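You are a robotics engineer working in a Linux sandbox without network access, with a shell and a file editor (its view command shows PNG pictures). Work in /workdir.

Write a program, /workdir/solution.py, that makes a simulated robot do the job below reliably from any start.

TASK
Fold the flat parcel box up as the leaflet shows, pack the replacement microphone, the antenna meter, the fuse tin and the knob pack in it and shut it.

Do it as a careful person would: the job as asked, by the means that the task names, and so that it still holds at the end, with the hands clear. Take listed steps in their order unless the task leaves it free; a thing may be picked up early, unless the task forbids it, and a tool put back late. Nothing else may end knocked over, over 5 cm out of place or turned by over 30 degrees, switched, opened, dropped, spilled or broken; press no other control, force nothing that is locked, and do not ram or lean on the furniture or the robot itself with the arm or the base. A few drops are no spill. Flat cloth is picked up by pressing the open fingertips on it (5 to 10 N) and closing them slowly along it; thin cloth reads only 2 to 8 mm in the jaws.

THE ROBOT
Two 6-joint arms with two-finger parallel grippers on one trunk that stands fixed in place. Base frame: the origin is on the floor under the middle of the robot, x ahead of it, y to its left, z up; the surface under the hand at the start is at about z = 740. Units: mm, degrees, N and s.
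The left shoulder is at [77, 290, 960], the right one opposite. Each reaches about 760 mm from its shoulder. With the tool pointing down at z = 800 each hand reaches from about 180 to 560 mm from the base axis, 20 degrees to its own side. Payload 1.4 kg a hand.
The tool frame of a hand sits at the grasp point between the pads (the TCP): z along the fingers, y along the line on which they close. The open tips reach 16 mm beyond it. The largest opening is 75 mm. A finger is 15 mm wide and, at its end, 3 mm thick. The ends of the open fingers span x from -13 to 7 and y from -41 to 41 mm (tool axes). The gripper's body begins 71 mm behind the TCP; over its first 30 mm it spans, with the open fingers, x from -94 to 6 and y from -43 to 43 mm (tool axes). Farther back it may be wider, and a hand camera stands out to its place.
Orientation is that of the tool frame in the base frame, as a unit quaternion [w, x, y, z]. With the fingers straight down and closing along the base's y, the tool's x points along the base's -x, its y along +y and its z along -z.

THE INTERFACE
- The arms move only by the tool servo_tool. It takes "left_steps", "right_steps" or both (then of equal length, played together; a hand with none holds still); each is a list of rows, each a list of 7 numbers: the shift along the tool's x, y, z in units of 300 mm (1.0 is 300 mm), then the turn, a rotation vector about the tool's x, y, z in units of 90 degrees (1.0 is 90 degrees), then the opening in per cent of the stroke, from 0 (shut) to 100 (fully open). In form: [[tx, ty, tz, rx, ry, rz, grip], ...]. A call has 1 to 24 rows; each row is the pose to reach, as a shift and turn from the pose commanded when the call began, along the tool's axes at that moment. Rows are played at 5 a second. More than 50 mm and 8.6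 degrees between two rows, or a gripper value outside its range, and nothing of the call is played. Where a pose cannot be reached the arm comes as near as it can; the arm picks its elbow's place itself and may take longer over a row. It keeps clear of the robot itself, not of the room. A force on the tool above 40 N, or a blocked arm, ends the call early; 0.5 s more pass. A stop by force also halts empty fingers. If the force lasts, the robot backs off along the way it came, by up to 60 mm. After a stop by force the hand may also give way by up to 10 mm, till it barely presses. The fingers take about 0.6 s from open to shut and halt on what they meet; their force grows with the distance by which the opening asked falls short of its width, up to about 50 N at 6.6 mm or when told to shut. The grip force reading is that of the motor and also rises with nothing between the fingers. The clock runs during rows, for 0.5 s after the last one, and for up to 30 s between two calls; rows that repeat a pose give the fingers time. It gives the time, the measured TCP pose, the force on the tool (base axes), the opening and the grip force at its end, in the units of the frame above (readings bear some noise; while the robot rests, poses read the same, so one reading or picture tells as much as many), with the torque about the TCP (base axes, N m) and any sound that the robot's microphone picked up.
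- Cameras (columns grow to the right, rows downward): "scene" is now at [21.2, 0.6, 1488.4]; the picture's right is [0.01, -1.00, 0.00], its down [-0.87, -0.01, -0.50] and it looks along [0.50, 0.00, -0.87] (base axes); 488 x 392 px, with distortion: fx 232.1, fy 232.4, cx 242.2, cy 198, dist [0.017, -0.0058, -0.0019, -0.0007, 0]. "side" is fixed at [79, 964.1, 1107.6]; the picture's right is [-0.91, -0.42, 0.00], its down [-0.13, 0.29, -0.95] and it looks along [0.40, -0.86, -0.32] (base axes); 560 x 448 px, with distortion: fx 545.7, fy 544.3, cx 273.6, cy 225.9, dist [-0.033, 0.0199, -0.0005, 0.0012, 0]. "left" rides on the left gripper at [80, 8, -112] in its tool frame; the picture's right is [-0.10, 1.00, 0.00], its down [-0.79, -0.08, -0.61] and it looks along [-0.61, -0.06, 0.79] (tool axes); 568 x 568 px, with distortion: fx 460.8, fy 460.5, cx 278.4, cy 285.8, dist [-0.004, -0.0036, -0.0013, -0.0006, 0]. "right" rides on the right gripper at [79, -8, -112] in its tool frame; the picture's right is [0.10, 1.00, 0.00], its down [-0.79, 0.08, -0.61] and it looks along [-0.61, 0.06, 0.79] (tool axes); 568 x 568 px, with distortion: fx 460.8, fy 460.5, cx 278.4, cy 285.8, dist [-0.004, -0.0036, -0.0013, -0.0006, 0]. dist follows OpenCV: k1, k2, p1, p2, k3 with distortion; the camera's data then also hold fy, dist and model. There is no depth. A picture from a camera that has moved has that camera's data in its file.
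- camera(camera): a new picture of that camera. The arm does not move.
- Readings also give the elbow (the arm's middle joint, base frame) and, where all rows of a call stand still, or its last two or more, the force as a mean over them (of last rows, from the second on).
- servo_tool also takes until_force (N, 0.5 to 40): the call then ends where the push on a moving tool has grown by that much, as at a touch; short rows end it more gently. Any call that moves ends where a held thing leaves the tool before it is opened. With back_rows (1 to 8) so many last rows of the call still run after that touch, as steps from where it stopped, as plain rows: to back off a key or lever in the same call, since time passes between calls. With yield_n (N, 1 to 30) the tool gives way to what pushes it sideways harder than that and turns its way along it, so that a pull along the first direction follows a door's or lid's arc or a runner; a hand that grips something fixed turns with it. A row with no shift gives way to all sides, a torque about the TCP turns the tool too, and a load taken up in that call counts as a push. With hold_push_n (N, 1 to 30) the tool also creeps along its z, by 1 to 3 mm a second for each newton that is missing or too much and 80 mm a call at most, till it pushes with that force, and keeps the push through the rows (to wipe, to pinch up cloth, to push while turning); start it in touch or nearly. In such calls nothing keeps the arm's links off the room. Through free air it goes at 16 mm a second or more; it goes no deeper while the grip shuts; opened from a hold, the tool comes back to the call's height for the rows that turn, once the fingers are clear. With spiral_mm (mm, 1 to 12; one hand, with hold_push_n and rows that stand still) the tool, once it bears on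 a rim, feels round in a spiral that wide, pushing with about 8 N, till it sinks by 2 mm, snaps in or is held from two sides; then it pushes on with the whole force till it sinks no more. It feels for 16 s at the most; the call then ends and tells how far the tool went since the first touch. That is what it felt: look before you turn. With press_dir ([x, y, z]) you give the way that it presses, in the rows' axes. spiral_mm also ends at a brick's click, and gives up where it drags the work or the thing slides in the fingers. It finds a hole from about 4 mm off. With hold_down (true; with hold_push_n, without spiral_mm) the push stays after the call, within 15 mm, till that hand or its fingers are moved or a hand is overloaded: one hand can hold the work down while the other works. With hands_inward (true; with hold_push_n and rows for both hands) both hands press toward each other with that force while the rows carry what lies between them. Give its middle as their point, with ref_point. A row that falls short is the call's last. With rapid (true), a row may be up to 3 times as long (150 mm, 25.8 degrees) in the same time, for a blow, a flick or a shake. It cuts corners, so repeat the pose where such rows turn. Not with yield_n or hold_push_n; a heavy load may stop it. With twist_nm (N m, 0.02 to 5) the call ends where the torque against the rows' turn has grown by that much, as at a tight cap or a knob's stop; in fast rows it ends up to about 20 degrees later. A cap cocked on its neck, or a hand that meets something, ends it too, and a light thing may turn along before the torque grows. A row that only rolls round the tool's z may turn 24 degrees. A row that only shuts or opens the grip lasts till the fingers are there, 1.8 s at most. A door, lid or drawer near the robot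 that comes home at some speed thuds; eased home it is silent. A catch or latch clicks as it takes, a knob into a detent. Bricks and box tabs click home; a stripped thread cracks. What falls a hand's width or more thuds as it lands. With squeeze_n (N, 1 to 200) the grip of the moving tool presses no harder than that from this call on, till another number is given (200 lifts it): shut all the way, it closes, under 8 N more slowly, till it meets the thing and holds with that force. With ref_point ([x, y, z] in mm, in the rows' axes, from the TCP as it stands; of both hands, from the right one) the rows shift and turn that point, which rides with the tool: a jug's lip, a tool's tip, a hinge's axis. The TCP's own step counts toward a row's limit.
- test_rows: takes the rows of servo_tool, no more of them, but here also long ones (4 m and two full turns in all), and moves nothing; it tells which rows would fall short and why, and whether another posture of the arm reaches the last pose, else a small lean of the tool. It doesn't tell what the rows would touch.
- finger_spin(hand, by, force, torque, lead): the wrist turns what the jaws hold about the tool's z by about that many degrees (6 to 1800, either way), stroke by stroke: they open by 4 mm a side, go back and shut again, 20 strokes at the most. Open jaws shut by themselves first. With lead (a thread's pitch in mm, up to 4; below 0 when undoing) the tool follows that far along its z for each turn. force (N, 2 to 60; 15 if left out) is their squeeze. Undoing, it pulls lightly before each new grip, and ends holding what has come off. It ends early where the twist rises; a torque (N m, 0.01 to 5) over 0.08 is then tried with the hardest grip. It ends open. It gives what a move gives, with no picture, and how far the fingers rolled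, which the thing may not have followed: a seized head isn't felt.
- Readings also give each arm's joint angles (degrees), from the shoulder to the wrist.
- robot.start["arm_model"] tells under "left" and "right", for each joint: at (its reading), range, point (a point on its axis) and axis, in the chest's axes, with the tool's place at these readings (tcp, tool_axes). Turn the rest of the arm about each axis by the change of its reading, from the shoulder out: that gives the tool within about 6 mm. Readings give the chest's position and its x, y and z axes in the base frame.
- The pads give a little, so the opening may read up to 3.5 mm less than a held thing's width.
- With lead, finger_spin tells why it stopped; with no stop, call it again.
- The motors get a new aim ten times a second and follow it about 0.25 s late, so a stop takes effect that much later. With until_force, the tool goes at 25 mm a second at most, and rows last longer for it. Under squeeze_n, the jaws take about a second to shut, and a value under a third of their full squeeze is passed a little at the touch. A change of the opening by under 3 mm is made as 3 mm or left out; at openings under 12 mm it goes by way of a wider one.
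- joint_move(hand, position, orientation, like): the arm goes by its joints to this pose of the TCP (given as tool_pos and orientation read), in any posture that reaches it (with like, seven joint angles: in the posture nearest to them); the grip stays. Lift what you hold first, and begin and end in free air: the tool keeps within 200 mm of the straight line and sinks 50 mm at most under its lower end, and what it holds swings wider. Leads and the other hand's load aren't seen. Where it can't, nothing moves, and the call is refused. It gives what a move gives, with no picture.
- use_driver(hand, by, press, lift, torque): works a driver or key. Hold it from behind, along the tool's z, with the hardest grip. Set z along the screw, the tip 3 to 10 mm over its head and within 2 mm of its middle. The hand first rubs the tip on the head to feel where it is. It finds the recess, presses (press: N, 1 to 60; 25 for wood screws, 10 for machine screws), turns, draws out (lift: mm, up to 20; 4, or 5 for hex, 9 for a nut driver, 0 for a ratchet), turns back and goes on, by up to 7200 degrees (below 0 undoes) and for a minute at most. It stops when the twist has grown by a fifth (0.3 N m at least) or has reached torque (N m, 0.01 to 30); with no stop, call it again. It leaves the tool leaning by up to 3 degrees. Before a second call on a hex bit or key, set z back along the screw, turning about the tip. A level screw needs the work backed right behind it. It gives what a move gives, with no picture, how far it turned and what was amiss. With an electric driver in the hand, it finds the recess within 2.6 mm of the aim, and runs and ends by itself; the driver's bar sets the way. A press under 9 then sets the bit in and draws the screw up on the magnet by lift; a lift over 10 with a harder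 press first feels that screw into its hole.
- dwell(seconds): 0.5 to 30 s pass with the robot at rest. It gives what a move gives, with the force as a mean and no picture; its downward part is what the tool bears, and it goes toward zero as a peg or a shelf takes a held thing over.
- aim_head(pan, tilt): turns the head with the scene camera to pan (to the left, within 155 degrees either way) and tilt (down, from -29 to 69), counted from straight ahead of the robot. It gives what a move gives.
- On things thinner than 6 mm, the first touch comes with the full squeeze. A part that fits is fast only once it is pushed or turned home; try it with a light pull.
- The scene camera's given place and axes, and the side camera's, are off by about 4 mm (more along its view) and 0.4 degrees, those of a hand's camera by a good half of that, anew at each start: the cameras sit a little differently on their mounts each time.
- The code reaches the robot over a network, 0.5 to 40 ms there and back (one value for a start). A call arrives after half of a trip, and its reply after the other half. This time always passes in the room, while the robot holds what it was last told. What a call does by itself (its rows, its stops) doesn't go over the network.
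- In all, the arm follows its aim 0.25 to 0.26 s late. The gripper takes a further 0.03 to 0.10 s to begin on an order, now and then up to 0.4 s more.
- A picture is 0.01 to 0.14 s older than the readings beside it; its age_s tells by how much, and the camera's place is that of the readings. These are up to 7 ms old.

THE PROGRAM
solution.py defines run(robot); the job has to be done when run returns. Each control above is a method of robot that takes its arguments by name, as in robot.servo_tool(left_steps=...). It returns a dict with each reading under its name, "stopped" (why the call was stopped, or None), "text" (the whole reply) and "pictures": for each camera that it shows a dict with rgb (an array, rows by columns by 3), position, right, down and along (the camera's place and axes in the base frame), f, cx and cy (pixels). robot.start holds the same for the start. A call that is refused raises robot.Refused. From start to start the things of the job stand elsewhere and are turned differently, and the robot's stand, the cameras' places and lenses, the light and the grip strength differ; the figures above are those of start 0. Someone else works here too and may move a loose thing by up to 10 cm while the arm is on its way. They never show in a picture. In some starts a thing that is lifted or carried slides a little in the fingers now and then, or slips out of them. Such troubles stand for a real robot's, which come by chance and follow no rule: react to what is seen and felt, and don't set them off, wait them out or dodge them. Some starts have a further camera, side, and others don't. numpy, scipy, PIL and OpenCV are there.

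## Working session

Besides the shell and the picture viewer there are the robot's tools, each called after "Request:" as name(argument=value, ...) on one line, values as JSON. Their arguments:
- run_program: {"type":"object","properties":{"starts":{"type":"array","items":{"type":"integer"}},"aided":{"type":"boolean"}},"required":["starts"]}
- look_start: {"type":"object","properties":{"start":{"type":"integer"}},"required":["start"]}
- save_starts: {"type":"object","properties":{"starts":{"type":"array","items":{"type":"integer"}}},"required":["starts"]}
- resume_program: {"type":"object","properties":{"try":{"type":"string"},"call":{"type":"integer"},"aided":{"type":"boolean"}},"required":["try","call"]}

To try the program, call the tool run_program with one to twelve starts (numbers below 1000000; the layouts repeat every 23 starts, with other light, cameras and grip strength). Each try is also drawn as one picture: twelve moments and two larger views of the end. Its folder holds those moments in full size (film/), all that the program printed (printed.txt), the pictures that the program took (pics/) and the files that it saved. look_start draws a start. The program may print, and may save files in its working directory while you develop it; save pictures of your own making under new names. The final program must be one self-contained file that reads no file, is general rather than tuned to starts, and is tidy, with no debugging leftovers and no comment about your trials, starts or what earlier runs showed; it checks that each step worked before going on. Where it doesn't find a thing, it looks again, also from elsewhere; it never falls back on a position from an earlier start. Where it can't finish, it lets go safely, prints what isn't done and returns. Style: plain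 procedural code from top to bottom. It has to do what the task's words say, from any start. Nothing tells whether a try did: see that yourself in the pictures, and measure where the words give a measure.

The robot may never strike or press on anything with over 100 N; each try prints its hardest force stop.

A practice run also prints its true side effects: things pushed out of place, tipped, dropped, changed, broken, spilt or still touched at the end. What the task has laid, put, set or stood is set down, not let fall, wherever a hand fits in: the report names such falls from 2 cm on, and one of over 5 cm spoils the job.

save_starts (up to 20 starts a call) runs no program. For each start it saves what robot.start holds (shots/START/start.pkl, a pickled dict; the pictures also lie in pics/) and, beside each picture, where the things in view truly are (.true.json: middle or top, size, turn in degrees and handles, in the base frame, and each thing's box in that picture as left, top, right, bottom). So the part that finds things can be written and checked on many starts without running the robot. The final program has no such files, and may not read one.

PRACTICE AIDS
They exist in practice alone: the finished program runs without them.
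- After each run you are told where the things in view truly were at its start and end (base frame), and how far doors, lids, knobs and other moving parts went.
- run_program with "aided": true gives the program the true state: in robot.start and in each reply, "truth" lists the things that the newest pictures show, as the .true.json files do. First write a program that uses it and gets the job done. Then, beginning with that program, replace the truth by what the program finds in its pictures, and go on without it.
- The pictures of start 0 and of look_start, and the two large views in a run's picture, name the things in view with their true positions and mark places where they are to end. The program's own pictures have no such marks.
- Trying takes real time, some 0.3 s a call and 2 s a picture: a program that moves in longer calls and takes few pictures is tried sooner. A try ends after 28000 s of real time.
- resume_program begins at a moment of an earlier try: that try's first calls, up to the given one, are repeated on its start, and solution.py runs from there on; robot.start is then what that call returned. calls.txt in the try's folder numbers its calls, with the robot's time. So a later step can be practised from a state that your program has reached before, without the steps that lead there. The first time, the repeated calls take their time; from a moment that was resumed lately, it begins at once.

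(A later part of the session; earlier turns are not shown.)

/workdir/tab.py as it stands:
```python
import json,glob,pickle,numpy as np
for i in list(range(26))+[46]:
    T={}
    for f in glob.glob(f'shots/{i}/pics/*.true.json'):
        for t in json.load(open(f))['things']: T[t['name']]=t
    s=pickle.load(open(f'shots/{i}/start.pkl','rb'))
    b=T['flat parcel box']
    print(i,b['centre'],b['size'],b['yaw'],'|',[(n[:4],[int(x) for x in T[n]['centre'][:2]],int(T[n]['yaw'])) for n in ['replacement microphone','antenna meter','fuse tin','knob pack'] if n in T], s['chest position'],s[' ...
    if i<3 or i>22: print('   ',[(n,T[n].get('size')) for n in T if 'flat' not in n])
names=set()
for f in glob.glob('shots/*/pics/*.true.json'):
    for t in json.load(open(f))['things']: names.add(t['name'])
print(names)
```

```bash
cd /workdir && cat src/dd_items.py src/dbg.py
```

```text
# ---------------------------------------------------------------- handling the things

PAD = np.array([-2., 0, 8])         # the point between the pads that holds a thing's middle
SLOTS = {'antenna meter': (36, 29), 'fuse tin': (-46, 32), 'knob pack': (42, -26), 'microphone': (-42, -24)}
GRIPS = sorted(((side + twist, pitch, roll) for side in (0, 180) for twist in (0, -14, 14, -27, 27)
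                for pitch in (0, 8, 16, 22, 28, 34, 40, -10, -20, -28) for roll in (0, -6, 6, -12, 12)),
               key=lambda grip: abs((grip[0] + 90) % 180 - 90) / 2 + abs(grip[1] - 8) / 4 + abs(grip[2]))


def grip_pose(name, pose, spin, pitch, roll):
    """The fingertips' place and the tool's axes for holding a thing that lies at this pose."""
    R = rot(Z, pose[2] + spin) @ rot(X, roll) @ rot(Y, pitch) @ frame(-Z, X)
    height = max(ITEMS[name][0][2] / 2 + 2, 11 + 28 * np.sin(np.radians(abs(roll))))
    return to_room((floor_under(pose) + height) * Z, pose) + R @ (TIP - PAD), R


def workable(name, pose, grip, gap, points, room):
    """Whether the right hand gets to a thing at this pose with this grip, and away again."""
    p, R = grip_pose(name, pose, *grip)
    return (min(solve('right', at - R @ TIP, R)[1] for at in (p, p - 65 * R[:, 2], p + 45 * Z)) > 4
            and hand_room(p, R, gap, points) > room)


def open_gap(name, grip):
    return 75 if grip[0] % 180 or grip[2] else ITEMS[name][0][1] + 24


def plan_move(name, goals):
    """A grip on a thing as it lies, and the first of the goals at which that grip can set it down."""
    pose, points = S['items'][name], obstacles(name)
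    width = ITEMS[name][0][1]
    options = [(grip, gap) for grip in GRIPS for gap in ([width + 9] if floor_under(pose) else [open_gap(name, grip)])
               if workable(name, pose, grip, gap, points, -3 if floor_under(pose) else 3)]
    for group in goals:
        for (spin, pitch, roll), gap in options[:40]:
            for goal in group:
                if not floor_under(goal):
                    fits = workable(name, goal, (spin, pitch, 0), width + 16, points, 6)
                else:
                    fits = spin % 180 == 0 and workable(name, goal, (spin, pitch, 0), width + 5, points, -2)
                if fits:
                    return (spin, pitch, roll), gap, goal
    return None


def sight(name, reach=35):
    """Find a thing in the right hand's picture, near where it is thought to be."""
    picture, pose = photo('right'), S['items'][name]
    skip = picture['hidden'].copy()
    names = DARK if name in DARK else [name]
    fits = {other: fit_item(picture, other, pose, reach, skip, floor_under(pose)) for other in names}
    best = max(fits, key=lambda other: fits[other][1] + .05 * (other == name))
    found, score = fits[best]
    sighted(name, best, found, score)
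    if score < (.5 if name in DARK else .6):
        return False
    if best != name:
        S['items'][name], S['items'][best] = S['items'][best], found
        return False
    S['items'][name] = found
    return True


def holds(hand, width, slack=5.):
    return abs(opening(hand) - width + 1.5) < slack


def shift_item(name, goals):
    """Take a thing and set it down at one of the goals. Tells whether it is still known where it is."""
    hand, width, hover = 'right', ITEMS[name][0][1], None
    for _ in range(4):
        move_plan = plan_move(name, goals)
        if move_plan is None:
            raise GiveUp('there is no way to take the ' + name)
        grip, gap, goal = move_plan
        p, R = grip_pose(name, S['items'][name], *grip)
        if hover is not None and np.linalg.norm(p - hover[0]) < 14 and np.linalg.norm(turn_of(R @ hover[1].T)) < 14:
            break
        hover = p, R
        travel(hand, p - (65 + 20 * floor_under(S['items'][name])) * R[:, 2], R, gap)
        settle(hand, within=3)
        if not sight(name):
            return False
    move(hand, (p - 35 * R[:, 2], R), gap=gap, step=20)
    settle(hand, within=2)
    move(hand, (p, R), step=8, rest=1)
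    st(hand, 'around %s %s' % (name, grip))
    held = np.linalg.norm(where(hand) - p) < 7
    if held:
        move(hand, (None, None), gap=0, squeeze=25, rest=4)
        st(hand, 'took')
        held = width - 10 < opening(hand) < width + 16
    if held:
        held = carry_item(name, grip, goal)
    if not held:
        move(hand, (None, None), gap=min(75, max(opening(hand), width) + 10), rest=1)
        p, R = true_pose(hand, ARM[hand]['q'])
        move(hand, (p + R @ (TIP - 60 * Z), R))
    return held


def carry_item(name, grip, goal):
    """Lift a held thing, bring it to its goal and set it down. Tells whether it stayed in the fingers."""
    hand, (length, width, height) = 'right', ITEMS[name][0]
    start, gap = S['items'].pop(name), opening(hand)
    p, R = grip_pose(name, start, *grip)
    lift = (85 if floor_under(goal) or floor_under(start) else 42) * Z
    kept = lambda: opening(hand) > width - 10
    S['items'][name] = start
    move(hand, (p + 12 * Z, R), step=6, rest=1)
    if kept():
        move(hand, (p + lift, grip_pose(name, start, *grip[:2], 0)[1]), step=15)
    if kept():
        p, R = grip_pose(name, goal, *grip[:2], 0)
        play({hand: sweep_joints(hand, nearest(hand, p + lift, R, TIP))})
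        settle(hand, within=2)
        st(hand, 'over')
    if not kept():
        return False
    picture = photo(hand)
    tip = where(hand)
    expected = np.r_[goal[:2] + (tip - p)[:2], goal[2]]
    found, score = match_item(picture, name, expected, 22, goal[2] + np.arange(-32, 33, 2), picture['hidden'],
                              floor_under(goal) + tip[2] - p[2])
    off = found - expected if score > (.42 if name in DARK else .55) else np.zeros(3)
    print('   in hand', found - expected, round(score, 2))
    twist = rot(Z, -off[2] * (floor_under(goal) > 0))
    p, R = p - twist @ np.r_[off[:2], 0], twist @ R
    move(hand, (p + (32 + 40 * (floor_under(goal) > 0)) * Z, R), step=15)
    settle(hand, within=1.5)
    move(hand, (p + 12 * Z, R), step=10)
    move(hand, (p - 2 * Z, R), step=3, rest=1)
    st(hand, 'down')
    S['items'][name] = goal
    if not kept():
        return False
    move(hand, (where(hand), R))
    move(hand, (None, None), gap=opening(hand) + (8 if floor_under(goal) else 18), rest=2)
    move(hand, (p + 30 * Z, R), step=8)
    move(hand, (p + 30 * Z - (40 + 15 * floor_under(goal)) * R[:, 2], R), step=20)
    move(hand, (None, None), gap=75)
    settle(hand, within=3)
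    return sight(name, 25)


def in_the_way(name, pose):
    """Whether a thing lies where the box or the fingers that fold it will have to go."""
    corners = corners_of(name, pose, 10)[:4]
    rim = np.vstack([np.linspace(a, b, 5) for a, b in zip(corners, np.roll(corners, 1, 0))])
    stations = [S['box'] + (S['work'] - S['box']) * share for share in np.linspace(0, 1, 6)]
    shapes = [to_room(np.c_[BLANK, np.zeros(len(BLANK))], pose)[:, :2] for pose in stations]
    shapes.append(np.array([[x, y] for x in (270, 520) for y in (-50, 300)]))
    hull = cv2.convexHull(np.vstack(shapes).astype(np.float32))
    return any(cv2.pointPolygonTest(hull, tuple(point[:2]), True) > -8 for point in rim)


def free_spots(name):
    """Poses on the table, out of the way and within easy reach, at which a thing may wait."""
    near, right = S['table']
    others = [to_room(TOPS[other], pose) for other, pose in S['items'].items() if other != name]
    others = cKDTree(np.vstack(others + [leaflet_points()])[:, :2])
    spots = []
    for x in np.arange(max(near + 35, 250), 560, 20):
        for y in np.arange(-85, max(right + 30, -330), -15):
            for yaw in range(0, 180, 30):
                pose = np.array([x, y, yaw], float)
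                room = others.query(corners_of(name, pose)[:4, :2])[0].min()
                room = min(room, others.query(to_room(TOPS[name][::5], pose)[:, :2])[0].min())
                on_table = (corners_of(name, pose)[:, :2] > [near - 5, right - 5]).all()
                if room > 22 and on_table and np.hypot(x - 60, y + 300) < 490 and not in_the_way(name, pose):
                    edge = min(x - near, y - right, 60)
                    spots.append((np.hypot(*(pose - S['items'][name])[:2]) / 10 - min(room, 45) - edge / 2, pose))
    spots = [pose for cost, pose in sorted(spots, key=lambda spot: spot[0])][:30]
    return [pose + [0, 0, flip] for pose in spots for flip in (0, 180)]


def clear_table():
    """Move aside the things that lie where the box is to be folded."""
    for _ in range(4):
        if not find_items(list(ITEMS)):
            raise GiveUp('not all the things to pack were found')
        names = [name for name in ITEMS if in_the_way(name, S['items'][name])]
        if not names:
            return
        for name in sorted(names, key=lambda name: S['items'][name][1]):
            if not shift_item(name, [free_spots(name)]):
                break
    raise GiveUp('the table could not be cleared')


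def packed(name):
    """Whether a thing lies in the box, clear of where the lid's wings and flap will go."""
    corners = (corners_of(name, S['items'][name]) - place(0, 0, 0)) @ heading()
    return (np.abs(corners[:, 0]) < 88).all() and (np.abs(corners[:, 1] - 4) < 66).all()


def pack():
    for _ in range(14):
        loose = [name for name in SLOTS if not (name in S['packed'] and packed(name))]
        if not loose:
            return
        name = loose[0]
        slots = [np.r_[place(*SLOTS[name], 0)[:2], S['box'][2] + flip] for flip in (0, 180)]
        goals = [slots] if plan_move(name, [slots]) else [free_spots(name)]
        if shift_item(name, goals):
            S['packed'] |= {name}
        else:
            S['packed'] -= {name}
            find_loose()
    raise GiveUp('not all the things are packed')


def find_loose():
    if not find_items([name for name in ITEMS if not (name in S['packed'] and packed(name))]):
        raise GiveUp('not all the things to pack were found')

# ---- dev helpers
import pickle, os, time, sys
np.set_printoptions(precision=1, suppress=True, linewidth=200)
LOG = []; CALLS = []; TRUTH = {}; SHOWN = {}
START = int(os.getcwd().split('start')[-1].split('_')[0]) if 'start' in os.getcwd() else -1
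_call = call
def call(name, **a):
    r = _call(name, **a); S['n'] = S.get('n', 0) + 1
    for t in r.get('truth', []): TRUTH[t['name'].replace('flat parcel box', '').strip() or 'box'] = dict(t, at=S['read']['t'])
    if name == 'servo_tool':
        CALLS.append({h: (ARM[h]['told'], ARM[h]['q'], ARM[h]['way'], joints(h), r[h + '_wrist_force'], r[h + '_moment'], ARM[h]['push']) for h in SIDE})
    extra = [(k, v) for k, v in r.items() if not any(w in k for w in ('tool_pos', 'orientation', 'force', 'moment', 'opening', 'joint', 'elbow', 'chest', 'head', 'truth', 'pictures', 'text', 'stopped', 'taken', 'so far')) and k != 't']
    if extra or r['stopped']: print('  NOTE', S['n'], r['stopped'], extra)
    if name == 'camera':
        c = a['camera']
        if c in r['pictures']: LOG.append(dict(n=S['n'], cam=c, pic=r['pictures'][c], q={h: joints(h) for h in SIDE}, op={h: opening(h) for h in SIDE}, arm=pickle.loads(pickle.dumps(ARM)), truth=dict(TRUTH), tag=S.get('tag'), box=pickle.loads(pickle.dumps(S.get('box'))), fold=dict(S.get('fold', {}))))
    return r
def dump():
    pickle.dump(LOG, open('log.pkl', 'wb')); pickle.dump(CALLS, open('calls.pkl', 'wb'))
def mark(name):
    pickle.dump(({k: v for k, v in S.items() if k != 'robot'}, ARM, TRUTH), open('ck_%s.pkl' % name, 'wb')); print('MARK', name, 'call', S['n'], 't', S['read']['t'])
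def restore(robot, path):
    s, a, t = pickle.load(open(path, 'rb')); t = {k: dict(v, at=0) for k, v in t.items()}; S.update(s); ARM.update(a); TRUTH.update(t); S['robot'] = robot
    for h in SIDE: ARM[h].setdefault('force', np.zeros(3))
def ang():
    s = ' '.join(''.join(w[0] for w in k.split()).upper() + '=%d' % t['now'] + ('' if t['at'] > S['read']['t'] - .45 else '?') for k, t in sorted(TRUTH.items()) if 'now' in t and abs(t['now'] - SHOWN.get(k, 0)) > 1.2)
    for k, t in TRUTH.items():
        if 'now' in t and abs(t['now'] - SHOWN.get(k, 0)) > 1.2: SHOWN[k] = t['now']
    if 'box' in TRUTH:
        t = TRUTH['box']; s += ' box %s %d %d' % (np.round(t['centre']).astype(int).tolist(), t['yaw'], t['tilt'])
    return s
def st(h, tag='', point=TIP):
    c, B = place(0, 0, 0), heading()
    p, R = true_pose(h, joints(h)); w, Rw = true_pose(h, ARM[h]['q']); r = S['read']
    print(f"[{S['n']}] {tag} {h[0]}", B.T @ (p + R @ point - c), 'e', B.T @ (p + R @ point - w - Rw @ point), 'r', B.T @ turn_of(R @ Rw.T), 'f', B.T @ ARM[h]['force'], 'op', r[h + '_opening'], r[h + '_gripper_force'], ang(), 'ROOM %d' % S['room'] if S.get('room', 99) < 40 else ''); S['room'] = 99
def peek(tag=None):
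    S['tag'] = tag
    call('camera', camera='scene')
    try: call('camera', camera='side')
    except Exception: pass
    S['tag'] = None
def true_box():
    P = {'left side': (-96.5, 0), 'right side': (96.5, 0), 'front wall': (0, -79), 'back wall': (0, 79)}
    n = TRUTH['box']['at']
    A = [(0, 0)] + [P[k] for k in P if k in TRUTH and TRUTH[k]['at'] > n - 2]; B = [TRUTH['box']['centre'][:2]] + [TRUTH[k]['pivot'][:2] for k in P if k in TRUTH and TRUTH[k]['at'] > n - 2]
    A = np.array(A, float); B = np.array(B, float)
    return least_squares(lambda x: np.r_[(A @ rot(Z, x[2])[:2, :2].T + x[:2] - B).ravel(), x[2] - TRUTH['box']['yaw']], np.r_[B[0], TRUTH['box']['yaw']]).x
def oracle(first=False):
    peek(); t = true_box()
    if first: S['tie'] = (S['box'].copy(), t)
    a, b = S['tie']; S['fold'] = true_fold()
    S['box'] = np.r_[a[:2] + rot(Z, a[2] - b[2])[:2, :2] @ (t - b)[:2], t[2] + a[2] - b[2]]
TNAMES = {'front': 'front wall', 'top': 'wall top', 'inner': 'inner wall', 'back': 'back wall', 'lid': 'lid', 'flap': 'lid flap'}
for _e, _n in (('near', 'left'), ('far', 'right')):
    TNAMES.update({_e + ' side': _n + ' side', _e + ' wing': _n + ' lid wing', _e + ' front ear': _n + ' front ear', _e + ' back ear': _n + ' back ear'})
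def true_fold(T=None):
    T = T or TRUTH
    f = {k: T.get(v, {}).get('now', 0.) for k, v in TNAMES.items()}
    n = T['box']['at']; fresh = [k for k in ('back', 'lid', 'flap', 'near wing', 'far wing') if TNAMES[k] in T and T[TNAMES[k]]['at'] > n - 2]
    stale = [k for k in ('back', 'lid') if k not in fresh]
    if stale and fresh:
        pose = np.r_[T['box']['centre'][:2], T['box']['yaw']]; old = np.array([S.get('fold', f)[k] for k in stale])
        def err(x):
            g = {**f, **dict(zip(stale, x))}; out = []
            for k in fresh:
                o = np.array(PANELS[k][3]); R, t = folded(k, g)
                out.append(to_room(R @ np.r_[(o.min(0) + o.max(0)) / 2, 0] + t, pose) - T[TNAMES[k]]['centre'])
            return np.r_[np.ravel(out), (x - old) / 15]
        f.update(zip(stale, least_squares(err, old).x))
    return f
def look(hand, *what):
    S['tag'] = what; photo(hand); oracle(); print('   fold', {k: int(S['fold'][k]) for k in ('back', 'lid', 'flap', 'near wing', 'far wing')})
def tang(k): return TRUTH[k]['now']
```

```bash
cd /workdir && cat src/e_fold.py src/f_lid.py
```

```text
# ---------------------------------------------------------------- folding

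def reachable(hand, p, R, point=TIP, room=2.):
    """Whether the arm reaches this pose with its hand clear of the robot's stand."""
    at = p - R @ point
    hull = HULL @ R.T + at
    return solve(hand, at, R)[1] > room and ((hull[:, 0] > 175) | (hull[:, 2] > 905)).all()


def fingertip(R, toward, gap):
    """The tool point at the end of that finger which lies toward a direction."""
    return TIP + np.sign(R[:, 1] @ toward) * Y * gap / 2


def rise(hand, by=60., gap=None):
    move(hand, (where(hand) + by * Z, None), gap=gap)


def tilted(camera, toward=X, degrees=0.):
    """Tool axes with the camera on one side and the hand leaning over toward a level direction."""
    return rot(np.cross(Z, toward), degrees) @ frame(-Z, camera)


def touch_down(hand, p, press, point=TIP):
    """Lower a tool point slowly onto a surface at about p and press on it. Gives the place where it rests."""
    move(hand, (p + 5 * Z, None), point=point, step=3)
    move(hand, (p - 3 * Z, None), point=point, step=1.5, force=(0, 0, -press / 3))
    p = np.r_[p[:2], where(hand, point)[2]]
    move(hand, (p, None), point=point, force=(0, 0, -press), rows=5)
    return p


def hold_down(hand, p, R, gap=75, press=20):
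    """Pin the card to the table with the fingertips."""
    go_over(hand, p + 90 * Z, R, gap, 85)
    move(hand, (p + 14 * Z, R))
    settle(hand, within=2)
    touch_down(hand, p + 3 * Z, press)


def lift_edge(hand, crease, out, length, camera, now, goal=44, back=0, squeeze=8, press=12, inset=5, slide=2):
    """Press one fingertip beside a crease, close the other on the panel's edge and roll the hand inward."""
    rolled = lambda roll: rot(np.cross(out, Z), roll) @ tilted(camera, camera, back)
    inner = lambda gap: fingertip(rolled(0), -out, gap)
    width = length * np.cos(np.radians(now)) + 1.5 * np.sin(np.radians(now))
    gap = min(75., width + 13)
    foot = crease - inset * out + 3 * Z
    go_over(hand, foot + 85 * Z + out * gap / 2, rolled(-2.5), gap, 85)
    move(hand, (foot + 25 * Z, None), point=inner(gap))
    move(hand, (foot + 10 * Z, rolled(-2.5)), point=inner(gap), step=15)
    settle(hand, inner(gap))
    photo(hand)
    foot = touch_down(hand, foot, press, inner(gap))
    st(hand, 'press', inner(gap))
    hold = dict(force=(0, 0, -press))
    foot = foot + slide * out
    rows = []
    for g in np.linspace(gap, width + inset - 3, max(2, int((gap - width - inset + 3) / 3.2) + 1))[1:]:
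        rows += plan(hand, [(foot, None)], point=inner(g), gap=g, rows=2, **hold)
    play({hand: rows}, squeeze_n=200)
    move(hand, (None, None), point=inner(g), gap=0, squeeze=squeeze, rest=2, **hold)
    gap = opening(hand)
    st(hand, 'sq', inner(gap))
    most = max([roll for roll in range(10, goal + 1) if reachable(hand, foot, rolled(roll), inner(gap))])
    move(hand, (foot, rolled(most)), point=inner(gap), angle=2.5, rest=10, **hold)
    st(hand, 'roll %d' % most, inner(opening(hand)))
    gap = opening(hand)
    move(hand, (foot, rolled(max(0, .62 * most - .38 * now - 7))), point=inner(gap), angle=5, **hold)
    st(hand, 'back', inner(gap))
    move(hand, (foot + 3 * Z, None), point=inner(75), gap=75, rest=2)
    move(hand, (foot + 8 * Z - 3 * out, rolled(0)), (foot + (now + most * .7 + 20) * Z - 3 * out, None), point=inner(75))
    st(hand, 'clear')


def side_pose(e, v, angle, up=22.):
    """The tool's pose with its fingers along a side wall that stands at this angle."""
    a = np.radians(angle)
    return place(e * (96.5 + up * np.cos(a)), v, 1.5 + up * np.sin(a)), tilted(way(0, -1, 0), way(e, 0, 0), 90 - angle)


def stand_side(hand, e, v, now, lean, pose=None):
    """Take a side wall by its faces, slide the blank to a new pose by it, and fold it well past upright."""
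    out = way(e, 0, 0)
    p, R = side_pose(e, v, 90 - lean)
    aside = 43 * np.sin(np.radians(90 - lean - now)) / np.cos(np.radians(lean)) * out
    go_over(hand, p + aside - 45 * R[:, 2], R, 50, 40)
    move(hand, (p + aside, R), step=12)
    settle(hand, within=2)
    st(hand, 'around')
    move(hand, (None, None), gap=0, squeeze=25, rest=4)
    st(hand, 'gripped')
    S['box'] = S['box'] + [*aside[:2], 0]
    move(hand, side_pose(e, v, 90), angle=4)
    st(hand, 'upright')
    if pose is not None:
        before, stops = S['box'].copy(), []
        for share in np.linspace(0, 1, 7)[1:]:
            S['box'] = before + (np.array(pose) - before) * share
            stops.append(side_pose(e, v, 90))
        move(hand, *stops, step=12, angle=3)
        st(hand, 'carried')
    most = max(angle for angle in range(90, 142) if reachable(hand, *side_pose(e, v, angle), room=0))
    move(hand, *[side_pose(e, v, angle) for angle in np.linspace(90, most, 6)[1:]], angle=4, rest=1)
    st(hand, 'over %d' % most)
    call('dwell', seconds=6)
    st(hand, 'waited')
    move(hand, *[side_pose(e, v, angle) for angle in np.linspace(most, .62 * most - 5, 6)[1:]], angle=5)
    settle(hand, within=2)
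    st(hand, 'back')
    move(hand, (None, None), gap=40, rest=1)
    move(hand, side_pose(e, v, .62 * most - 5, 85))
    st(hand, 'rest')


def raise_side(e, pose=None):
    hand, v = 'left', 20
    for _ in range(5):
        now = tang('left side' if e < 0 else 'right side')
        lean = max(a for a in range(-10, 26) if a == -10 or all(
            reachable(hand, p + 20 * way(e, 0, 0), R) for p, R in (side_pose(e, v, 90 - a), side_pose(e, v, 90 - a, 67))))
        print('now', now, 'lean', lean)
        if now > 20 and now + lean > 42:
            break
        lift_edge(hand, place(96.5 * e, v, 0), way(e, 0, 0), 61, way(0, -1, 0), now)
        oracle()
    stand_side(hand, e, v, now, min(lean, 90 - now), pose)
    oracle()


def sweep_side(e, now, v=20, most=150):
    """With the blank held down, draw a side wall up and over with the pad of the outer finger."""
    hand, out = 'left', way(e, 0, 0)
    R = tilted(way(0, -1, 0), way(0, 1, 0), 12)
    pad = fingertip(R, out, 75)
    drop = np.clip(61 * np.sin(np.radians(now)) - 4, 0, 18)

    def tip(angle, wide=0.):
        c, s = np.cos(np.radians(angle)), np.sin(np.radians(angle))
        if angle < 90:
            return place(e * (96.5 + 61 * c + 1.5 * s + wide), v, max(4., 61 * s - drop)), R
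        return place(e * (96.5 + (61 - drop) * c + 1.5 * s + wide), v, (61 - drop) * s - 1.5 * c + 1.5), R

    go_over(hand, tip(now, 9)[0] + R @ (TIP - pad) + (95 - tip(now)[0][2] + TABLE) * Z, R, 75, 85)
    photo(hand)
    move(hand, tip(now, 9), point=pad, step=15)
    settle(hand, pad, 2)
    st(hand, 'behind', pad)
    def normal(angle):
        slope = np.radians(np.interp(angle, (45, 90, 180), (90, 90, 180)))
        return way(-e * np.sin(slope), 0, np.cos(slope))

    rows = plan(hand, [tip(now)], pad, step=3, force=3.5 * normal(now), rest=2)
    for angle in np.arange(most, now, -5)[::-1]:
        rows += plan(hand, [tip(angle)], pad, force=3.3 * normal(angle))
    play({hand: rows})
    for force in np.arange(4.5, 12, 1.2):
        u, _, z = heading().T @ (where(hand, pad) - place(96.5 * e, v, 1.5))
        angle = np.degrees(np.arctan2(z, e * u)) + 2
        st(hand, 'over %.1f' % angle, pad)
        if angle > most - 1.5:
            break
        move(hand, (None, None), point=pad, force=force * normal(most), rest=1)
    call('dwell', seconds=6)
    st(hand, 'waited', pad)
    move(hand, *[tip(angle) for angle in np.linspace(most, 80, 11)[1:]], tip(80, 8), point=pad)
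    move(hand, (tip(80, 8)[0] + 50 * Z, R), point=pad)
    photo(hand)
    st(hand, 'rest', pad)


def ear_pose(e, w, angle, side=87, up=44, out=38):
    """The tool's pose with an ear between its fingers."""
    s, a = np.radians([side, angle])
    crease = way(e * np.cos(s), 0, np.sin(s))
    along = way(0, w, 0) * np.cos(a) + way(-e * np.sin(s), 0, np.cos(s)) * np.sin(a)
    return place(e * 96.5, w * 75.8, 1.5) + up * crease + out * along, frame(-crease, e * along)


def fold_ear(e, w, side, now=0, most=153, wait=4):
    hand = 'left'
    p, R = ear_pose(e, w, now)
    p = ear_pose(e, w, now, side, 50)[0] - 6 * Z
    go_over(hand, p + 50 * Z, R, 44, 85)
    photo(hand)
    move(hand, (p, R), step=12)
    settle(hand, within=2)
    st(hand, 'around')
    move(hand, (None, None), gap=0, squeeze=20, rest=4)
    st(hand, 'gripped')
    move(hand, *[ear_pose(e, w, angle) for angle in np.linspace(now, most, 22)])
    call('dwell', seconds=wait)
    st(hand, 'waited')
    move(hand, *[ear_pose(e, w, angle) for angle in np.linspace(most, .62 * most - 6, 9)[1:]])
    move(hand, (None, None), gap=30, rest=1)
    rise(hand, 45)
    photo(hand)
    st(hand, 'rest')


def hold_at(u, v, azimuth=0, lean=36):
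    toward = rot(Z, azimuth) @ way(0, -1, 0)
    hold_down('right', place(u, v, 0), tilted(toward, toward, lean), 0)
    st('right', 'hold')


def front_pose(v, z, lean, u=-10):
    return place(u, v, z), rot(way(0, 1, 0), -15) @ tilted(way(-1, 0, 0), way(0, -1, 0), lean)


def roll_front():
    """Lift the front wall by the inner wall's edge and roll the inner wall over it till the tabs click."""
    hand, inward = 'right', way(0, 1, 0)
    inner = lambda gap: fingertip(front_pose(0, 0, 0)[1], inward, gap)
    go_over(hand, *front_pose(-216, 60, 28), 0, 50)
    photo(hand)
    move(hand, front_pose(-216, 9, 28), step=12)
    settle(hand, within=1.5)
    move(hand, front_pose(-214, 2, 28), step=3)
    st(hand, 'behind')
    move(hand, front_pose(-205, 2, 28), step=3, force=2 * inward, rest=1)
    st(hand, 'touch')
    for v, z in (-202, 6), (-198, 14), (-192, 28), (-178, 50):
        move(hand, front_pose(v, z, 28), step=3, force=way(0, 1.8, .3))
    for v, z in (-150, 76), (-118, 93), (-85, 100), (-65, 100):
        steer(hand, front_pose(v, z, 28), step=6)

    def on_inner(angle, d=40.):
        a, b = np.radians([min(angle - 10, 90), angle])
        return (-79 + 6.5 * np.sin(a) + d * np.sin(b) - 1.5 * np.cos(b),
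                62.7 + 6.5 * np.cos(a) + d * np.cos(b) + 1.5 * np.sin(b))

    for angle, d, lean, gap in ((46, 40, 28, 0), (46, 40, 28, 22), (46, 40, 28, 44), (50, 40, 28, 66), (62, 40, 28, 66), (75, 42, 26, 66),
                                (90, 44, 24, 62), (105, 45, 20, 56), (120, 46, 15, 51), (135, 48, 10, 44), (150, 50, 5, 36), (158, 51, 2, 30)):
        steer(hand, front_pose(*on_inner(angle, d), lean), point=inner(gap), gap=gap, step=5, angle=3, squeeze=200)
        if angle > 80: st(hand, 'down %d' % angle, inner(gap))
    mark('straddle')
    for squeeze in (12, 24, 36, 200):
        move(hand, front_pose(-72, 14, 0), gap=0, squeeze=squeeze, step=5, rest=6, force=(0, 0, -2))
        st(hand, 'squeezed')
        print(S['read']['text'][-200:])
        if opening(hand) < 13:
            break
    move(hand, (None, None), gap=34, rest=2)
    move(hand, front_pose(-78, 70, 6), front_pose(-90, 100, 20))
    photo(hand)
    st(hand, 'rest')


# ---------------------------------------------------------------- the lid

def take(hand, name, grip, gap=50, squeeze=22, **angles):
    """Take a panel by its faces."""
    p, R = on_panel(name, *grip, **angles)
    travel(hand, p - 60 * R[:, 2], R, gap)
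    settle(hand, within=3)
    look(hand, name)
    p, R = on_panel(name, *grip, **angles)
    move(hand, (p - 45 * R[:, 2], R), (p, R), step=12)
    settle(hand, within=2)
    move(hand, (None, None), gap=0, squeeze=squeeze, rest=4)
    S['fold'].update(angles)
    st(hand, 'took ' + name)


def bend(hand, name, grip, angles, force=(0, 0, 0)):
    """Move the panel in the fingers so that the creases come to these angles."""
    start = {key: S['fold'][key] for key in angles}
    count = int(max(abs(angles[key] - start[key]) for key in angles) / 5) + 1
    stops = [on_panel(name, *grip, **{key: start[key] + (angles[key] - start[key]) * i / count for key in angles})
             for i in range(1, count + 1)]
    move(hand, *stops, step=14, force=force)
    S['fold'].update(angles)


def let_go(hand, gap=36, back=50):
    """Open the fingers and draw them off along their length, as far as the arm reaches."""
    move(hand, (None, None), gap=gap, rest=1)
    p, R = true_pose(hand, ARM[hand]['q'])
    stops = [(p + R @ (TIP - d * Z), R) for d in range(5, back + 1, 5)]
    stops = [stop for stop in stops if reachable(hand, *stop, room=0)]
    print('   back off', 5 * len(stops))
    move(hand, (None, None), *stops[-1:], step=15)
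    settle(hand, within=4)


def wall_pose(z=42.):
    return front_pose(-75.8, z, 0)


def hold_wall():
    """Hold the box by its double front wall and press it onto the table."""
    hand = 'right'
    travel(hand, *wall_pose(95), 45)
    settle(hand, within=3)
    look(hand, 'front')
    move(hand, wall_pose(75), wall_pose(), step=12)
    settle(hand, within=2)
    move(hand, (None, None), gap=0, squeeze=40, rest=4)
    st(hand, 'wall held')


def carry_box(pose):
    before, stops = S['box'].copy(), []
    move('right', wall_pose(), rows=3)
    for share in np.linspace(0, 1, 9)[1:]:
        S['box'] = before + (np.array(pose) - before) * share
        stops.append(wall_pose())
    move('right', *stops, step=12, angle=3)
    settle('right', within=2)
    move('right', (None, None), force=(0, 0, -12), rows=5)
    oracle()
    st('right', 'carried')


FLAP_GRIP = ([-15, 319, 0], [.34, -.94, 0], -X)


def raise_lid():
    hand = 'left'
    for _ in range(4):
        if S['fold']['flap'] > 19:
            break
        lift_edge(hand, place(-10, 288.3, 0), way(0, 1, 0), 53, way(-1, 0, 0), S['fold']['flap'], goal=44, back=12)
        oracle()
    take(hand, 'flap', FLAP_GRIP, 46, flap=46)
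    bend(hand, 'flap', FLAP_GRIP, dict(back=20, flap=35, lid=3))
    for back, lid, flap in (45, 6, 22), (70, 9, 10), (90, 14, 0):
        bend(hand, 'flap', FLAP_GRIP, dict(back=back, flap=flap, lid=lid), 2 * way(0, np.cos(np.radians(back)), np.sin(np.radians(back))))
    move(hand, (None, None), force=way(0, -1.2, 2), rest=2)
    call('dwell', seconds=4)
    look(hand)
    ARM[hand]['force'] = way(0, -1.2, -6)
    for back, lid, flap in (85, 20, 2), (76, 27, 6), (66, 36, 8), (56, 46, 10), (48, 54, 10), (44, 58, 10), (44, 58, 10):
        S['fold'].update(back=back, lid=lid, flap=flap)
        steer(hand, on_panel('flap', *FLAP_GRIP), most=14, step=5, rows=3)
        st(hand, 'lid')
    call('dwell', seconds=4)
    st(hand, 'lid set')
    bend(hand, 'flap', FLAP_GRIP, dict(back=45, lid=28, flap=15))
    let_go(hand)
    look(hand, 'lid')
    st(hand, 'rest')


def fold_wing(e):
    hand, name = 'left', ('near wing' if e < 0 else 'far wing')
    grip = ([e * 133, 247, 0], -Y, -e * X)
    first = min(a for a in range(0, 50, 2) if reachable(hand, *on_panel(name, *grip, **{name: a}), room=4))
    take(hand, name, grip, 66, **{name: first})
    for angles in {'back': 50, 'lid': 24, name: 80}, {'back': 55, 'lid': 26, name: 130}, {'back': 58, 'lid': 28, name: 156}:
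        bend(hand, name, grip, angles)
        st(hand, 'wing')
    call('dwell', seconds=4)
    bend(hand, name, grip, {'back': 45, 'lid': 22, name: 92})
    let_go(hand)
    look(hand, 'lid')
    st(hand, 'rest')


def fold_flap():
    hand = 'left'
    grip = ([-22, 319, 0], [.5, -.866, 0], -X)
    take(hand, 'flap', grip, 66)
    bend(hand, 'flap', grip, dict(back=20, flap=50, lid=24))
    bend(hand, 'flap', grip, dict(back=13, flap=104, lid=24), way(0, 3, 1))
    st(hand, 'flap')
    call('dwell', seconds=4)
    bend(hand, 'flap', grip, dict(back=36, lid=26, flap=58))
    let_go(hand)
    look(hand, 'lid')
    st(hand, 'rest')


def lid_pose(back, lid, s, aside=0.):
    """The left hand's pose with its closed fingertips on the outside of the lid, s from its crease."""
    p = on_panel('lid', [0, 140.2 + s, -3.5 - aside], -Y, -X, back=back, lid=lid)[0]
    lean = np.interp(back + lid, (50, 100, 180), (70, 45, 35))
    return p, rot(way(0, 1, 0), -28) @ tilted(way(-1, 0, 0), way(0, 1, 0), lean)


def flap_pose(lid, flap, aside=0.):
    """The right hand's pose with the side of its closed fingers at the flap's edge."""
    edge = on_panel('flap', [0, 341.3, 0], -Y, -X, back=90, lid=lid, flap=flap)[0]
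    return edge + way(0, -5 - aside, -12), front_pose(0, 0, 6)[1]


def shut_lid():
    hand = 'left'
    travel('right', *front_pose(-100, 75, 40, 0), 0)
    move('right', front_pose(-92, 50, 40, 0), step=10)
    settle('right', within=2)
    move('right', front_pose(-82.5, 50, 40, 0), step=3)
    st('right', 'stop')
    back, lid = S['fold']['back'], S['fold']['lid']
    p, R = lid_pose(back, lid, 25, 8)
    print(S['fold'], solve(hand, p - 45 * R[:, 2] - R @ TIP, R))
    travel(hand, p - 45 * R[:, 2], R, 0)
    move(hand, (p, R), step=10)
    settle(hand, within=2)
    for share in np.linspace(0, 1, 6):
        steer(hand, lid_pose(back + (90 - back) * share, lid + 9 * share, 25), step=8)
        st(hand, 'raise')
    for angle, s in (lid + 9, 28), (46, 40), (50, 55), (54, 70), (57, 85), (58, 95):
        steer(hand, lid_pose(90, angle, s), step=6)
        st(hand, 'lid')
    look('right', 'flap')
    mark('ajar')
    flap = S['fold']['flap']
    move('right', front_pose(-125, 60, 40, 0), flap_pose(58, flap, 35), flap_pose(58, flap, 8), step=12)
    settle('right', within=2)
    look('right', 'flap')
    for angle in np.linspace(flap, 106, 7):
        steer('right', flap_pose(58, angle), step=4)
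        st('right', 'flap')
    for lid in 62, 66, 70, 74:
        steer(hand, lid_pose(90, lid, 95), step=4)
        steer('right', front_pose(-66, 77, 6, 0), step=4)
        st(hand, 'in')
    look('right', 'flap')
    move('right', front_pose(-120, 82, 15, 0), step=8)
    for lid in 80, 85, 90:
        steer(hand, lid_pose(90, lid, 100), step=4)
        st(hand, 'down')
    move(hand, (None, None), force=(0, 0, -8), rows=4)
    call('dwell', seconds=4)
    st(hand, 'pressed')
    rise(hand, 80)
    call('dwell', seconds=10)
    look(hand)
    st(hand, 'shut')
```

```bash
cd /workdir && for i in 9 13 14 15 16 17; do echo "#### x$i"; cat dev/x$i.py; done; python tab.py
```

```text
#### x9
def run(robot):
    begin(robot); restore(robot, '/workdir/runs/021_start7/ck_near.pkl')
    try:
        for _ in range(3):
            now = tang('right side')
            if now > 14: break
            lift_edge('left', place(96.5, 20, 0), way(1, 0, 0), 61, way(0, -1, 0), now); oracle()
        mark('pinched')
        rise('left', 40)
        hold_at(0, -112)
        sweep_side(1, tang('right side')); oracle()
        sweep_side(-1, tang('left side')); oracle()
        mark('sides')
        rise('left', 30); swing('left', place(0, 90, 130), tilted(way(0, 1, 0)))
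        rise('right', 40); hold_at(80, -197, 20, 40)
        fold_ear(-1, -1, tang('left side')); oracle()
        swing('left', place(0, 40, 130), tilted(way(0, 1, 0)))
        rise('right', 40); hold_at(-60, -192, -30)
        fold_ear(1, -1, tang('right side')); oracle()
        mark('front')
        fold_ear(-1, 1, tang('left side')); oracle()
        fold_ear(1, 1, tang('right side')); oracle()
        mark('ears')
    finally: dump()
#### x13
def run(robot):
    begin(robot); restore(robot, '/workdir/runs/026_start7/ck_sides.pkl')
    try:
        rise('left', 30); swing('left', place(0, 90, 130), tilted(way(0, 1, 0)))
        rise('right', 40); hold_at(80, -197, 20, 40)
        fold_ear(-1, -1, tang('left side')); oracle()
        swing('left', place(0, 40, 130), tilted(way(0, 1, 0)))
        rise('right', 40); hold_at(-60, -192, -30)
        fold_ear(1, -1, tang('right side'), wait=25); oracle()
        fold_ear(-1, 1, tang('left side'), wait=.5); oracle()
        fold_ear(1, 1, tang('right side'), wait=10); oracle()
        mark('ears')
        rise('right', 60); park('right')
        for _ in range(3):
            now = tang('inner wall') + tang('wall top')
            if now > 9: break
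            lift_edge('left', place(-22, -140.2, 0), way(0, -1, 0), 65.3, way(-1, 0, 0), now, goal=40, back=12, inset=4, slide=0, press=18, squeeze=6); oracle()
        hold_down('left', place(0, 35, 0), tilted(way(0, 1, 0), way(0, 1, 0), 30), 0); st('left', 'hold')
        mark('held')
        roll_front(); oracle()
        mark('front')
    finally: dump()
#### x14
def run(robot):
    begin(robot); restore(robot, '/workdir/runs/030_start7/ck_front.pkl')
    try:
        oracle()
        rise('left', 100); park('left')
        travel('right', *front_pose(-75.8, 85, 0), 3); settle('right')
        touch_down('right', front_pose(-75.8, 65, 0)[0], 14); call('dwell', seconds=3); st('right', 'seated')
        rise('right', 30); st('right', 'up')
        hold_wall()
        carry_box((400, 78, 8))
        mark('carried')
        raise_lid()
        mark('raised')
        carry_box((405, 70, 24))
        fold_wing(-1); fold_wing(1)
        mark('wings')
        fold_flap()
        mark('flap')
    finally: dump()
#### x15
def run(robot):
    begin(robot); restore(robot, '/workdir/runs/031_start7/ck_carried.pkl')
    try:
        oracle()
        raise_lid()
        mark('raised')
        park('left')
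        carry_box((405, 70, 27))
        fold_wing(-1); fold_wing(1)
        mark('wings')
        fold_flap()
        mark('flap')
        shut_lid()
    finally: dump()
#### x16
def run(robot):
    begin(robot); restore(robot, '/workdir/runs/034_start7/ck_wings.pkl')
    try:
        oracle()
        park('left')
        carry_box((405, 110, -3))
        fold_flap()
        mark('flap')
        shut_lid()
    finally: dump()
#### x17
def run(robot):
    begin(robot); restore(robot, '/workdir/runs/037_start7/ck_flap.pkl')
    try:
        move('right', wall_pose(), rows=3)
        move('right', (None, None), gap=36, rest=1)
        move('right', wall_pose(100), step=15)
        oracle()
        shut_lid()
    finally: dump()
0 [438.0, 183.0, 741.0] [193.0, 158.0, 3.0] 30.0 | [('repl', [305, -108], 149), ('ante', [409, -63], -72), ('fuse', [589, -46], -28), ('knob', [613, -221], -177)] [0.1, 0.0, 960.0] [0.5, 60.0]
    [('replacement microphone', [48.0, 78.0, 24.0]), ('antenna meter', [44.0, 86.0, 22.0]), ('fuse tin', [38.0, 58.0, 18.0]), ('knob pack', [40.0, 66.0, 20.0])]
1 [451.0, 212.0, 741.0] [193.0, 158.0, 3.0] 4.0 | [('repl', [436, -262], 78), ('ante', [297, -62], -165), ('fuse', [442, -186], -76), ('knob', [541, -87], 36)] [-0.2, 0.0, 959.9] [6.9, 62.3]
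    [('replacement microphone', [48.0, 78.0, 24.0]), ('antenna meter', [44.0, 86.0, 22.0]), ('fuse tin', [38.0, 58.0, 18.0]), ('knob pack', [40.0, 66.0, 20.0])]
2 [496.0, 167.0, 741.0] [193.0, 158.0, 3.0] 7.0 | [('repl', [370, -126], 67), ('ante', [444, -260], -22), ('fuse', [599, -144], 44), ('knob', [346, -238], 154)] [0.1, 0.1, 959.8] [-5.1, 58.7]
    [('replacement microphone', [48.0, 78.0, 24.0]), ('antenna meter', [44.0, 86.0, 22.0]), ('fuse tin', [38.0, 58.0, 18.0]), ('knob pack', [40.0, 66.0, 20.0])]
3 [463.0, 265.0, 741.0] [193.0, 158.0, 3.0] 30.0 | [('repl', [578, -190], -159), ('ante', [294, 49], -95), ('fuse', [435, -74], -24), ('knob', [554, -66], -92)] [-0.1, -0.0, 960.1] [19.2, 68.8]
4 [407.0, 180.0, 741.0] [193.0, 158.0, 3.0] -13.0 | [('repl', [300, -181], -126), ('ante', [312, -282], 77), ('fuse', [409, -209], 101), ('knob', [512, -138], 149)] [-0.2, -0.1, 960.1] [1.5, 64.0]
5 [450.0, 123.0, 741.0] [193.0, 158.0, 3.0] 3.0 | [('repl', [465, -310], 28), ('ante', [358, -221], 165), ('fuse', [505, -173], -74), ('knob', [313, -108], 176)] [-0.1, -0.1, 960.0] [5.8, 68.8]
6 [345.0, 142.0, 741.0] [193.0, 158.0, 3.0] 35.0 | [('repl', [289, -78], -84), ('ante', [350, -187], 59), ('fuse', [517, -87], 25), ('knob', [634, -25], -70)] [-0.0, -0.1, 959.9] [-1.2, 61.8]
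7 [440.0, 136.0, 741.0] [193.0, 158.0, 3.0] 7.0 | [('repl', [419, -250], -96), ('ante', [541, -155], 112), ('fuse', [448, -146], 87), ('knob', [325, -83], -172)] [0.1, 0.1, 959.9] [-5.2, 60.5]
8 [482.0, 272.0, 741.0] [193.0, 158.0, 3.0] 7.0 | [('repl', [595, -14], 81), ('ante', [357, -163], 149), ('fuse', [638, -144], 132), ('knob', [505, -118], -72)] [0.1, 0.1, 960.0] [1.5, 67.1]
9 [395.0, 96.0, 741.0] [193.0, 158.0, 3.0] 1.0 | [('repl', [210, -207], -85), ('ante', [361, -182], -97), ('fuse', [390, -312], -36), ('knob', [468, -173], 159)] [0.1, -0.1, 960.0] [-11.5, 62.0]
10 [393.0, 198.0, 741.0] [193.0, 158.0, 3.0] 11.0 | [('repl', [582, -169], 170), ('ante', [353, -225], 90), ('fuse', [458, -130], 138), ('knob', [464, -236], 13)] [-0.1, 0.2, 960.0] [-1.8, 56.7]
11 [356.0, 226.0, 741.0] [193.0, 158.0, 3.0] 2.0 | [('repl', [261, -29], 133), ('ante', [286, -146], -143), ('fuse', [421, -62], 86), ('knob', [507, -37], -170)] [0.0, 0.2, 959.8] [11.8, 65.6]
12 [361.0, 144.0, 741.0] [193.0, 158.0, 3.0] 7.0 | [('repl', [268, -166], -169), ('ante', [364, -201], 177), ('fuse', [603, -184], 133), ('knob', [491, -189], 86)] [-0.1, -0.0, 959.9] [3.7, 62.7]
13 [429.0, 348.0, 741.0] [193.0, 158.0, 3.0] 17.0 | [('repl', [309, 97], 22), ('ante', [335, -125], -153), ('fuse', [335, -30], 6), ('knob', [446, -101], 20)] [0.0, -0.0, 960.0] [2.9, 68.8]
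14 [488.0, 291.0, 741.0] [193.0, 158.0, 3.0] 19.0 | [('repl', [410, -54], 62), ('ante', [684, -102], 68), ('fuse', [649, 29], -142), ('knob', [546, 7], -72)] [0.0, -0.1, 960.0] [23.2, 50.2]
15 [435.0, 202.0, 741.0] [193.0, 158.0, 3.0] 20.0 | [('repl', [411, -46], -102), ('ante', [361, -134], 118), ('fuse', [625, 15], -126), ('knob', [484, -162], -65)] [-0.0, 0.2, 960.0] [17.2, 68.8]
16 [411.0, 192.0, 741.0] [193.0, 158.0, 3.0] -37.0 | [('repl', [301, -159], -1), ('ante', [329, -287], -22), ('fuse', [493, -176], 46), ('knob', [393, -62], 59)] [-0.0, -0.0, 960.0] [0.2, 63.0]
17 [407.0, 230.0, 741.0] [193.0, 158.0, 3.0] -30.0 | [('repl', [465, -120], -152), ('ante', [296, -94], -171), ('fuse', [469, -14], 136), ('knob', [585, -35], 68)] [0.1, -0.0, 960.0] [3.6, 63.9]
18 [472.0, 345.0, 741.0] [193.0, 158.0, 3.0] -17.0 | [('repl', [359, 34], 15), ('ante', [470, -102], -54), ('fuse', [608, 115], 3), ('knob', [456, 4], -49)] [-0.2, 0.1, 960.0] [11.4, 56.8]
19 [337.0, 122.0, 741.0] [193.0, 158.0, 3.0] -5.0 | [('repl', [326, -179], 104), ('ante', [265, -308], -165), ('fuse', [443, -199], 58), ('knob', [375, -291], 132)] [0.0, 0.1, 960.0] [-3.8, 57.8]
20 [494.0, 261.0, 741.0] [193.0, 158.0, 3.0] -17.0 | [('repl', [440, -13], 81), ('ante', [474, -101], -81), ('fuse', [622, 25], 106), ('knob', [598, -119], 22)] [0.1, 0.2, 960.0] [5.5, 60.2]
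21 [363.0, 289.0, 741.0] [193.0, 158.0, 3.0] 24.0 | [('repl', [476, -76], -19), ('ante', [313, -100], -84), ('fuse', [411, 14], -178), ('knob', [494, -179], -142)] [0.1, -0.0, 959.8] [14.4, 60.2]
22 [443.0, 285.0, 741.0] [193.0, 158.0, 3.0] 8.0 | [('repl', [441, -45], 53), ('ante', [555, -88], 93), ('fuse', [555, 22], -171), ('knob', [627, 59], -15)] [-0.2, -0.1, 960.1] [10.4, 57.7]
23 [438.0, 182.0, 741.0] [193.0, 158.0, 3.0] 30.0 | [('repl', [305, -108], 149), ('ante', [409, -63], -72), ('fuse', [589, -47], -28), ('knob', [613, -221], -177)] [0.1, 0.0, 960.1] [8.8, 62.8]
    [('replacement microphone', [48.0, 78.0, 24.0]), ('antenna meter', [44.0, 86.0, 22.0]), ('fuse tin', [38.0, 58.0, 18.0]), ('knob pack', [40.0, 66.0, 20.0])]
24 [451.0, 212.0, 741.0] [193.0, 158.0, 3.0] 4.0 | [('repl', [436, -262], 78), ('ante', [297, -62], -165), ('fuse', [442, -186], -76), ('knob', [541, -87], 36)] [-0.1, -0.0, 960.0] [-5.4, 61.9]
    [('replacement microphone', [48.0, 78.0, 24.0]), ('antenna meter', [44.0, 86.0, 22.0]), ('fuse tin', [38.0, 58.0, 18.0]), ('knob pack', [40.0, 66.0, 20.0])]
25 [496.0, 167.0, 741.0] [193.0, 158.0, 3.0] 7.0 | [('repl', [370, -126], 67), ('ante', [444, -260], -22), ('fuse', [599, -144], 44), ('knob', [346, -238], 154)] [0.1, 0.2, 959.9] [1.3, 59.8]
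    [('replacement microphone', [48.0, 78.0, 24.0]), ('antenna meter', [44.0, 86.0, 22.0]), ('fuse tin', [38.0, 58.0, 18.0]), ('knob pack', [40.0, 66.0, 20.0])]
46 [438.0, 182.0, 741.0] [193.0, 158.0, 3.0] 30.0 | [('repl', [305, -108], 149), ('ante', [409, -63], -72), ('fuse', [589, -47], -28), ('knob', [613, -221], -177)] [0.0, -0.1, 959.9] [0.0, 60.1]
    [('replacement microphone', [48.0, 78.0, 24.0]), ('antenna meter', [44.0, 86.0, 22.0]), ('fuse tin', [38.0, 58.0, 18.0]), ('knob pack', [40.0, 66.0, 20.0])]
{'flat parcel box', 'flat parcel box left back ear', 'flat parcel box left lid wing', 'flat parcel box left front ear', 'flat parcel box inner wall', 'flat parcel box back wall', 'flat parcel box right back ear', 'replacement microphone', 'flat parcel box lid', 'knob pack', 'flat parcel box left side', 'flat parcel box front wall', 'flat parcel box right lid wing', 'flat parcel box wall top', 'antenna meter', 'flat parcel box right side', 'fuse tin', 'flat parcel box right front ear', 'flat parcel box inside'}
```

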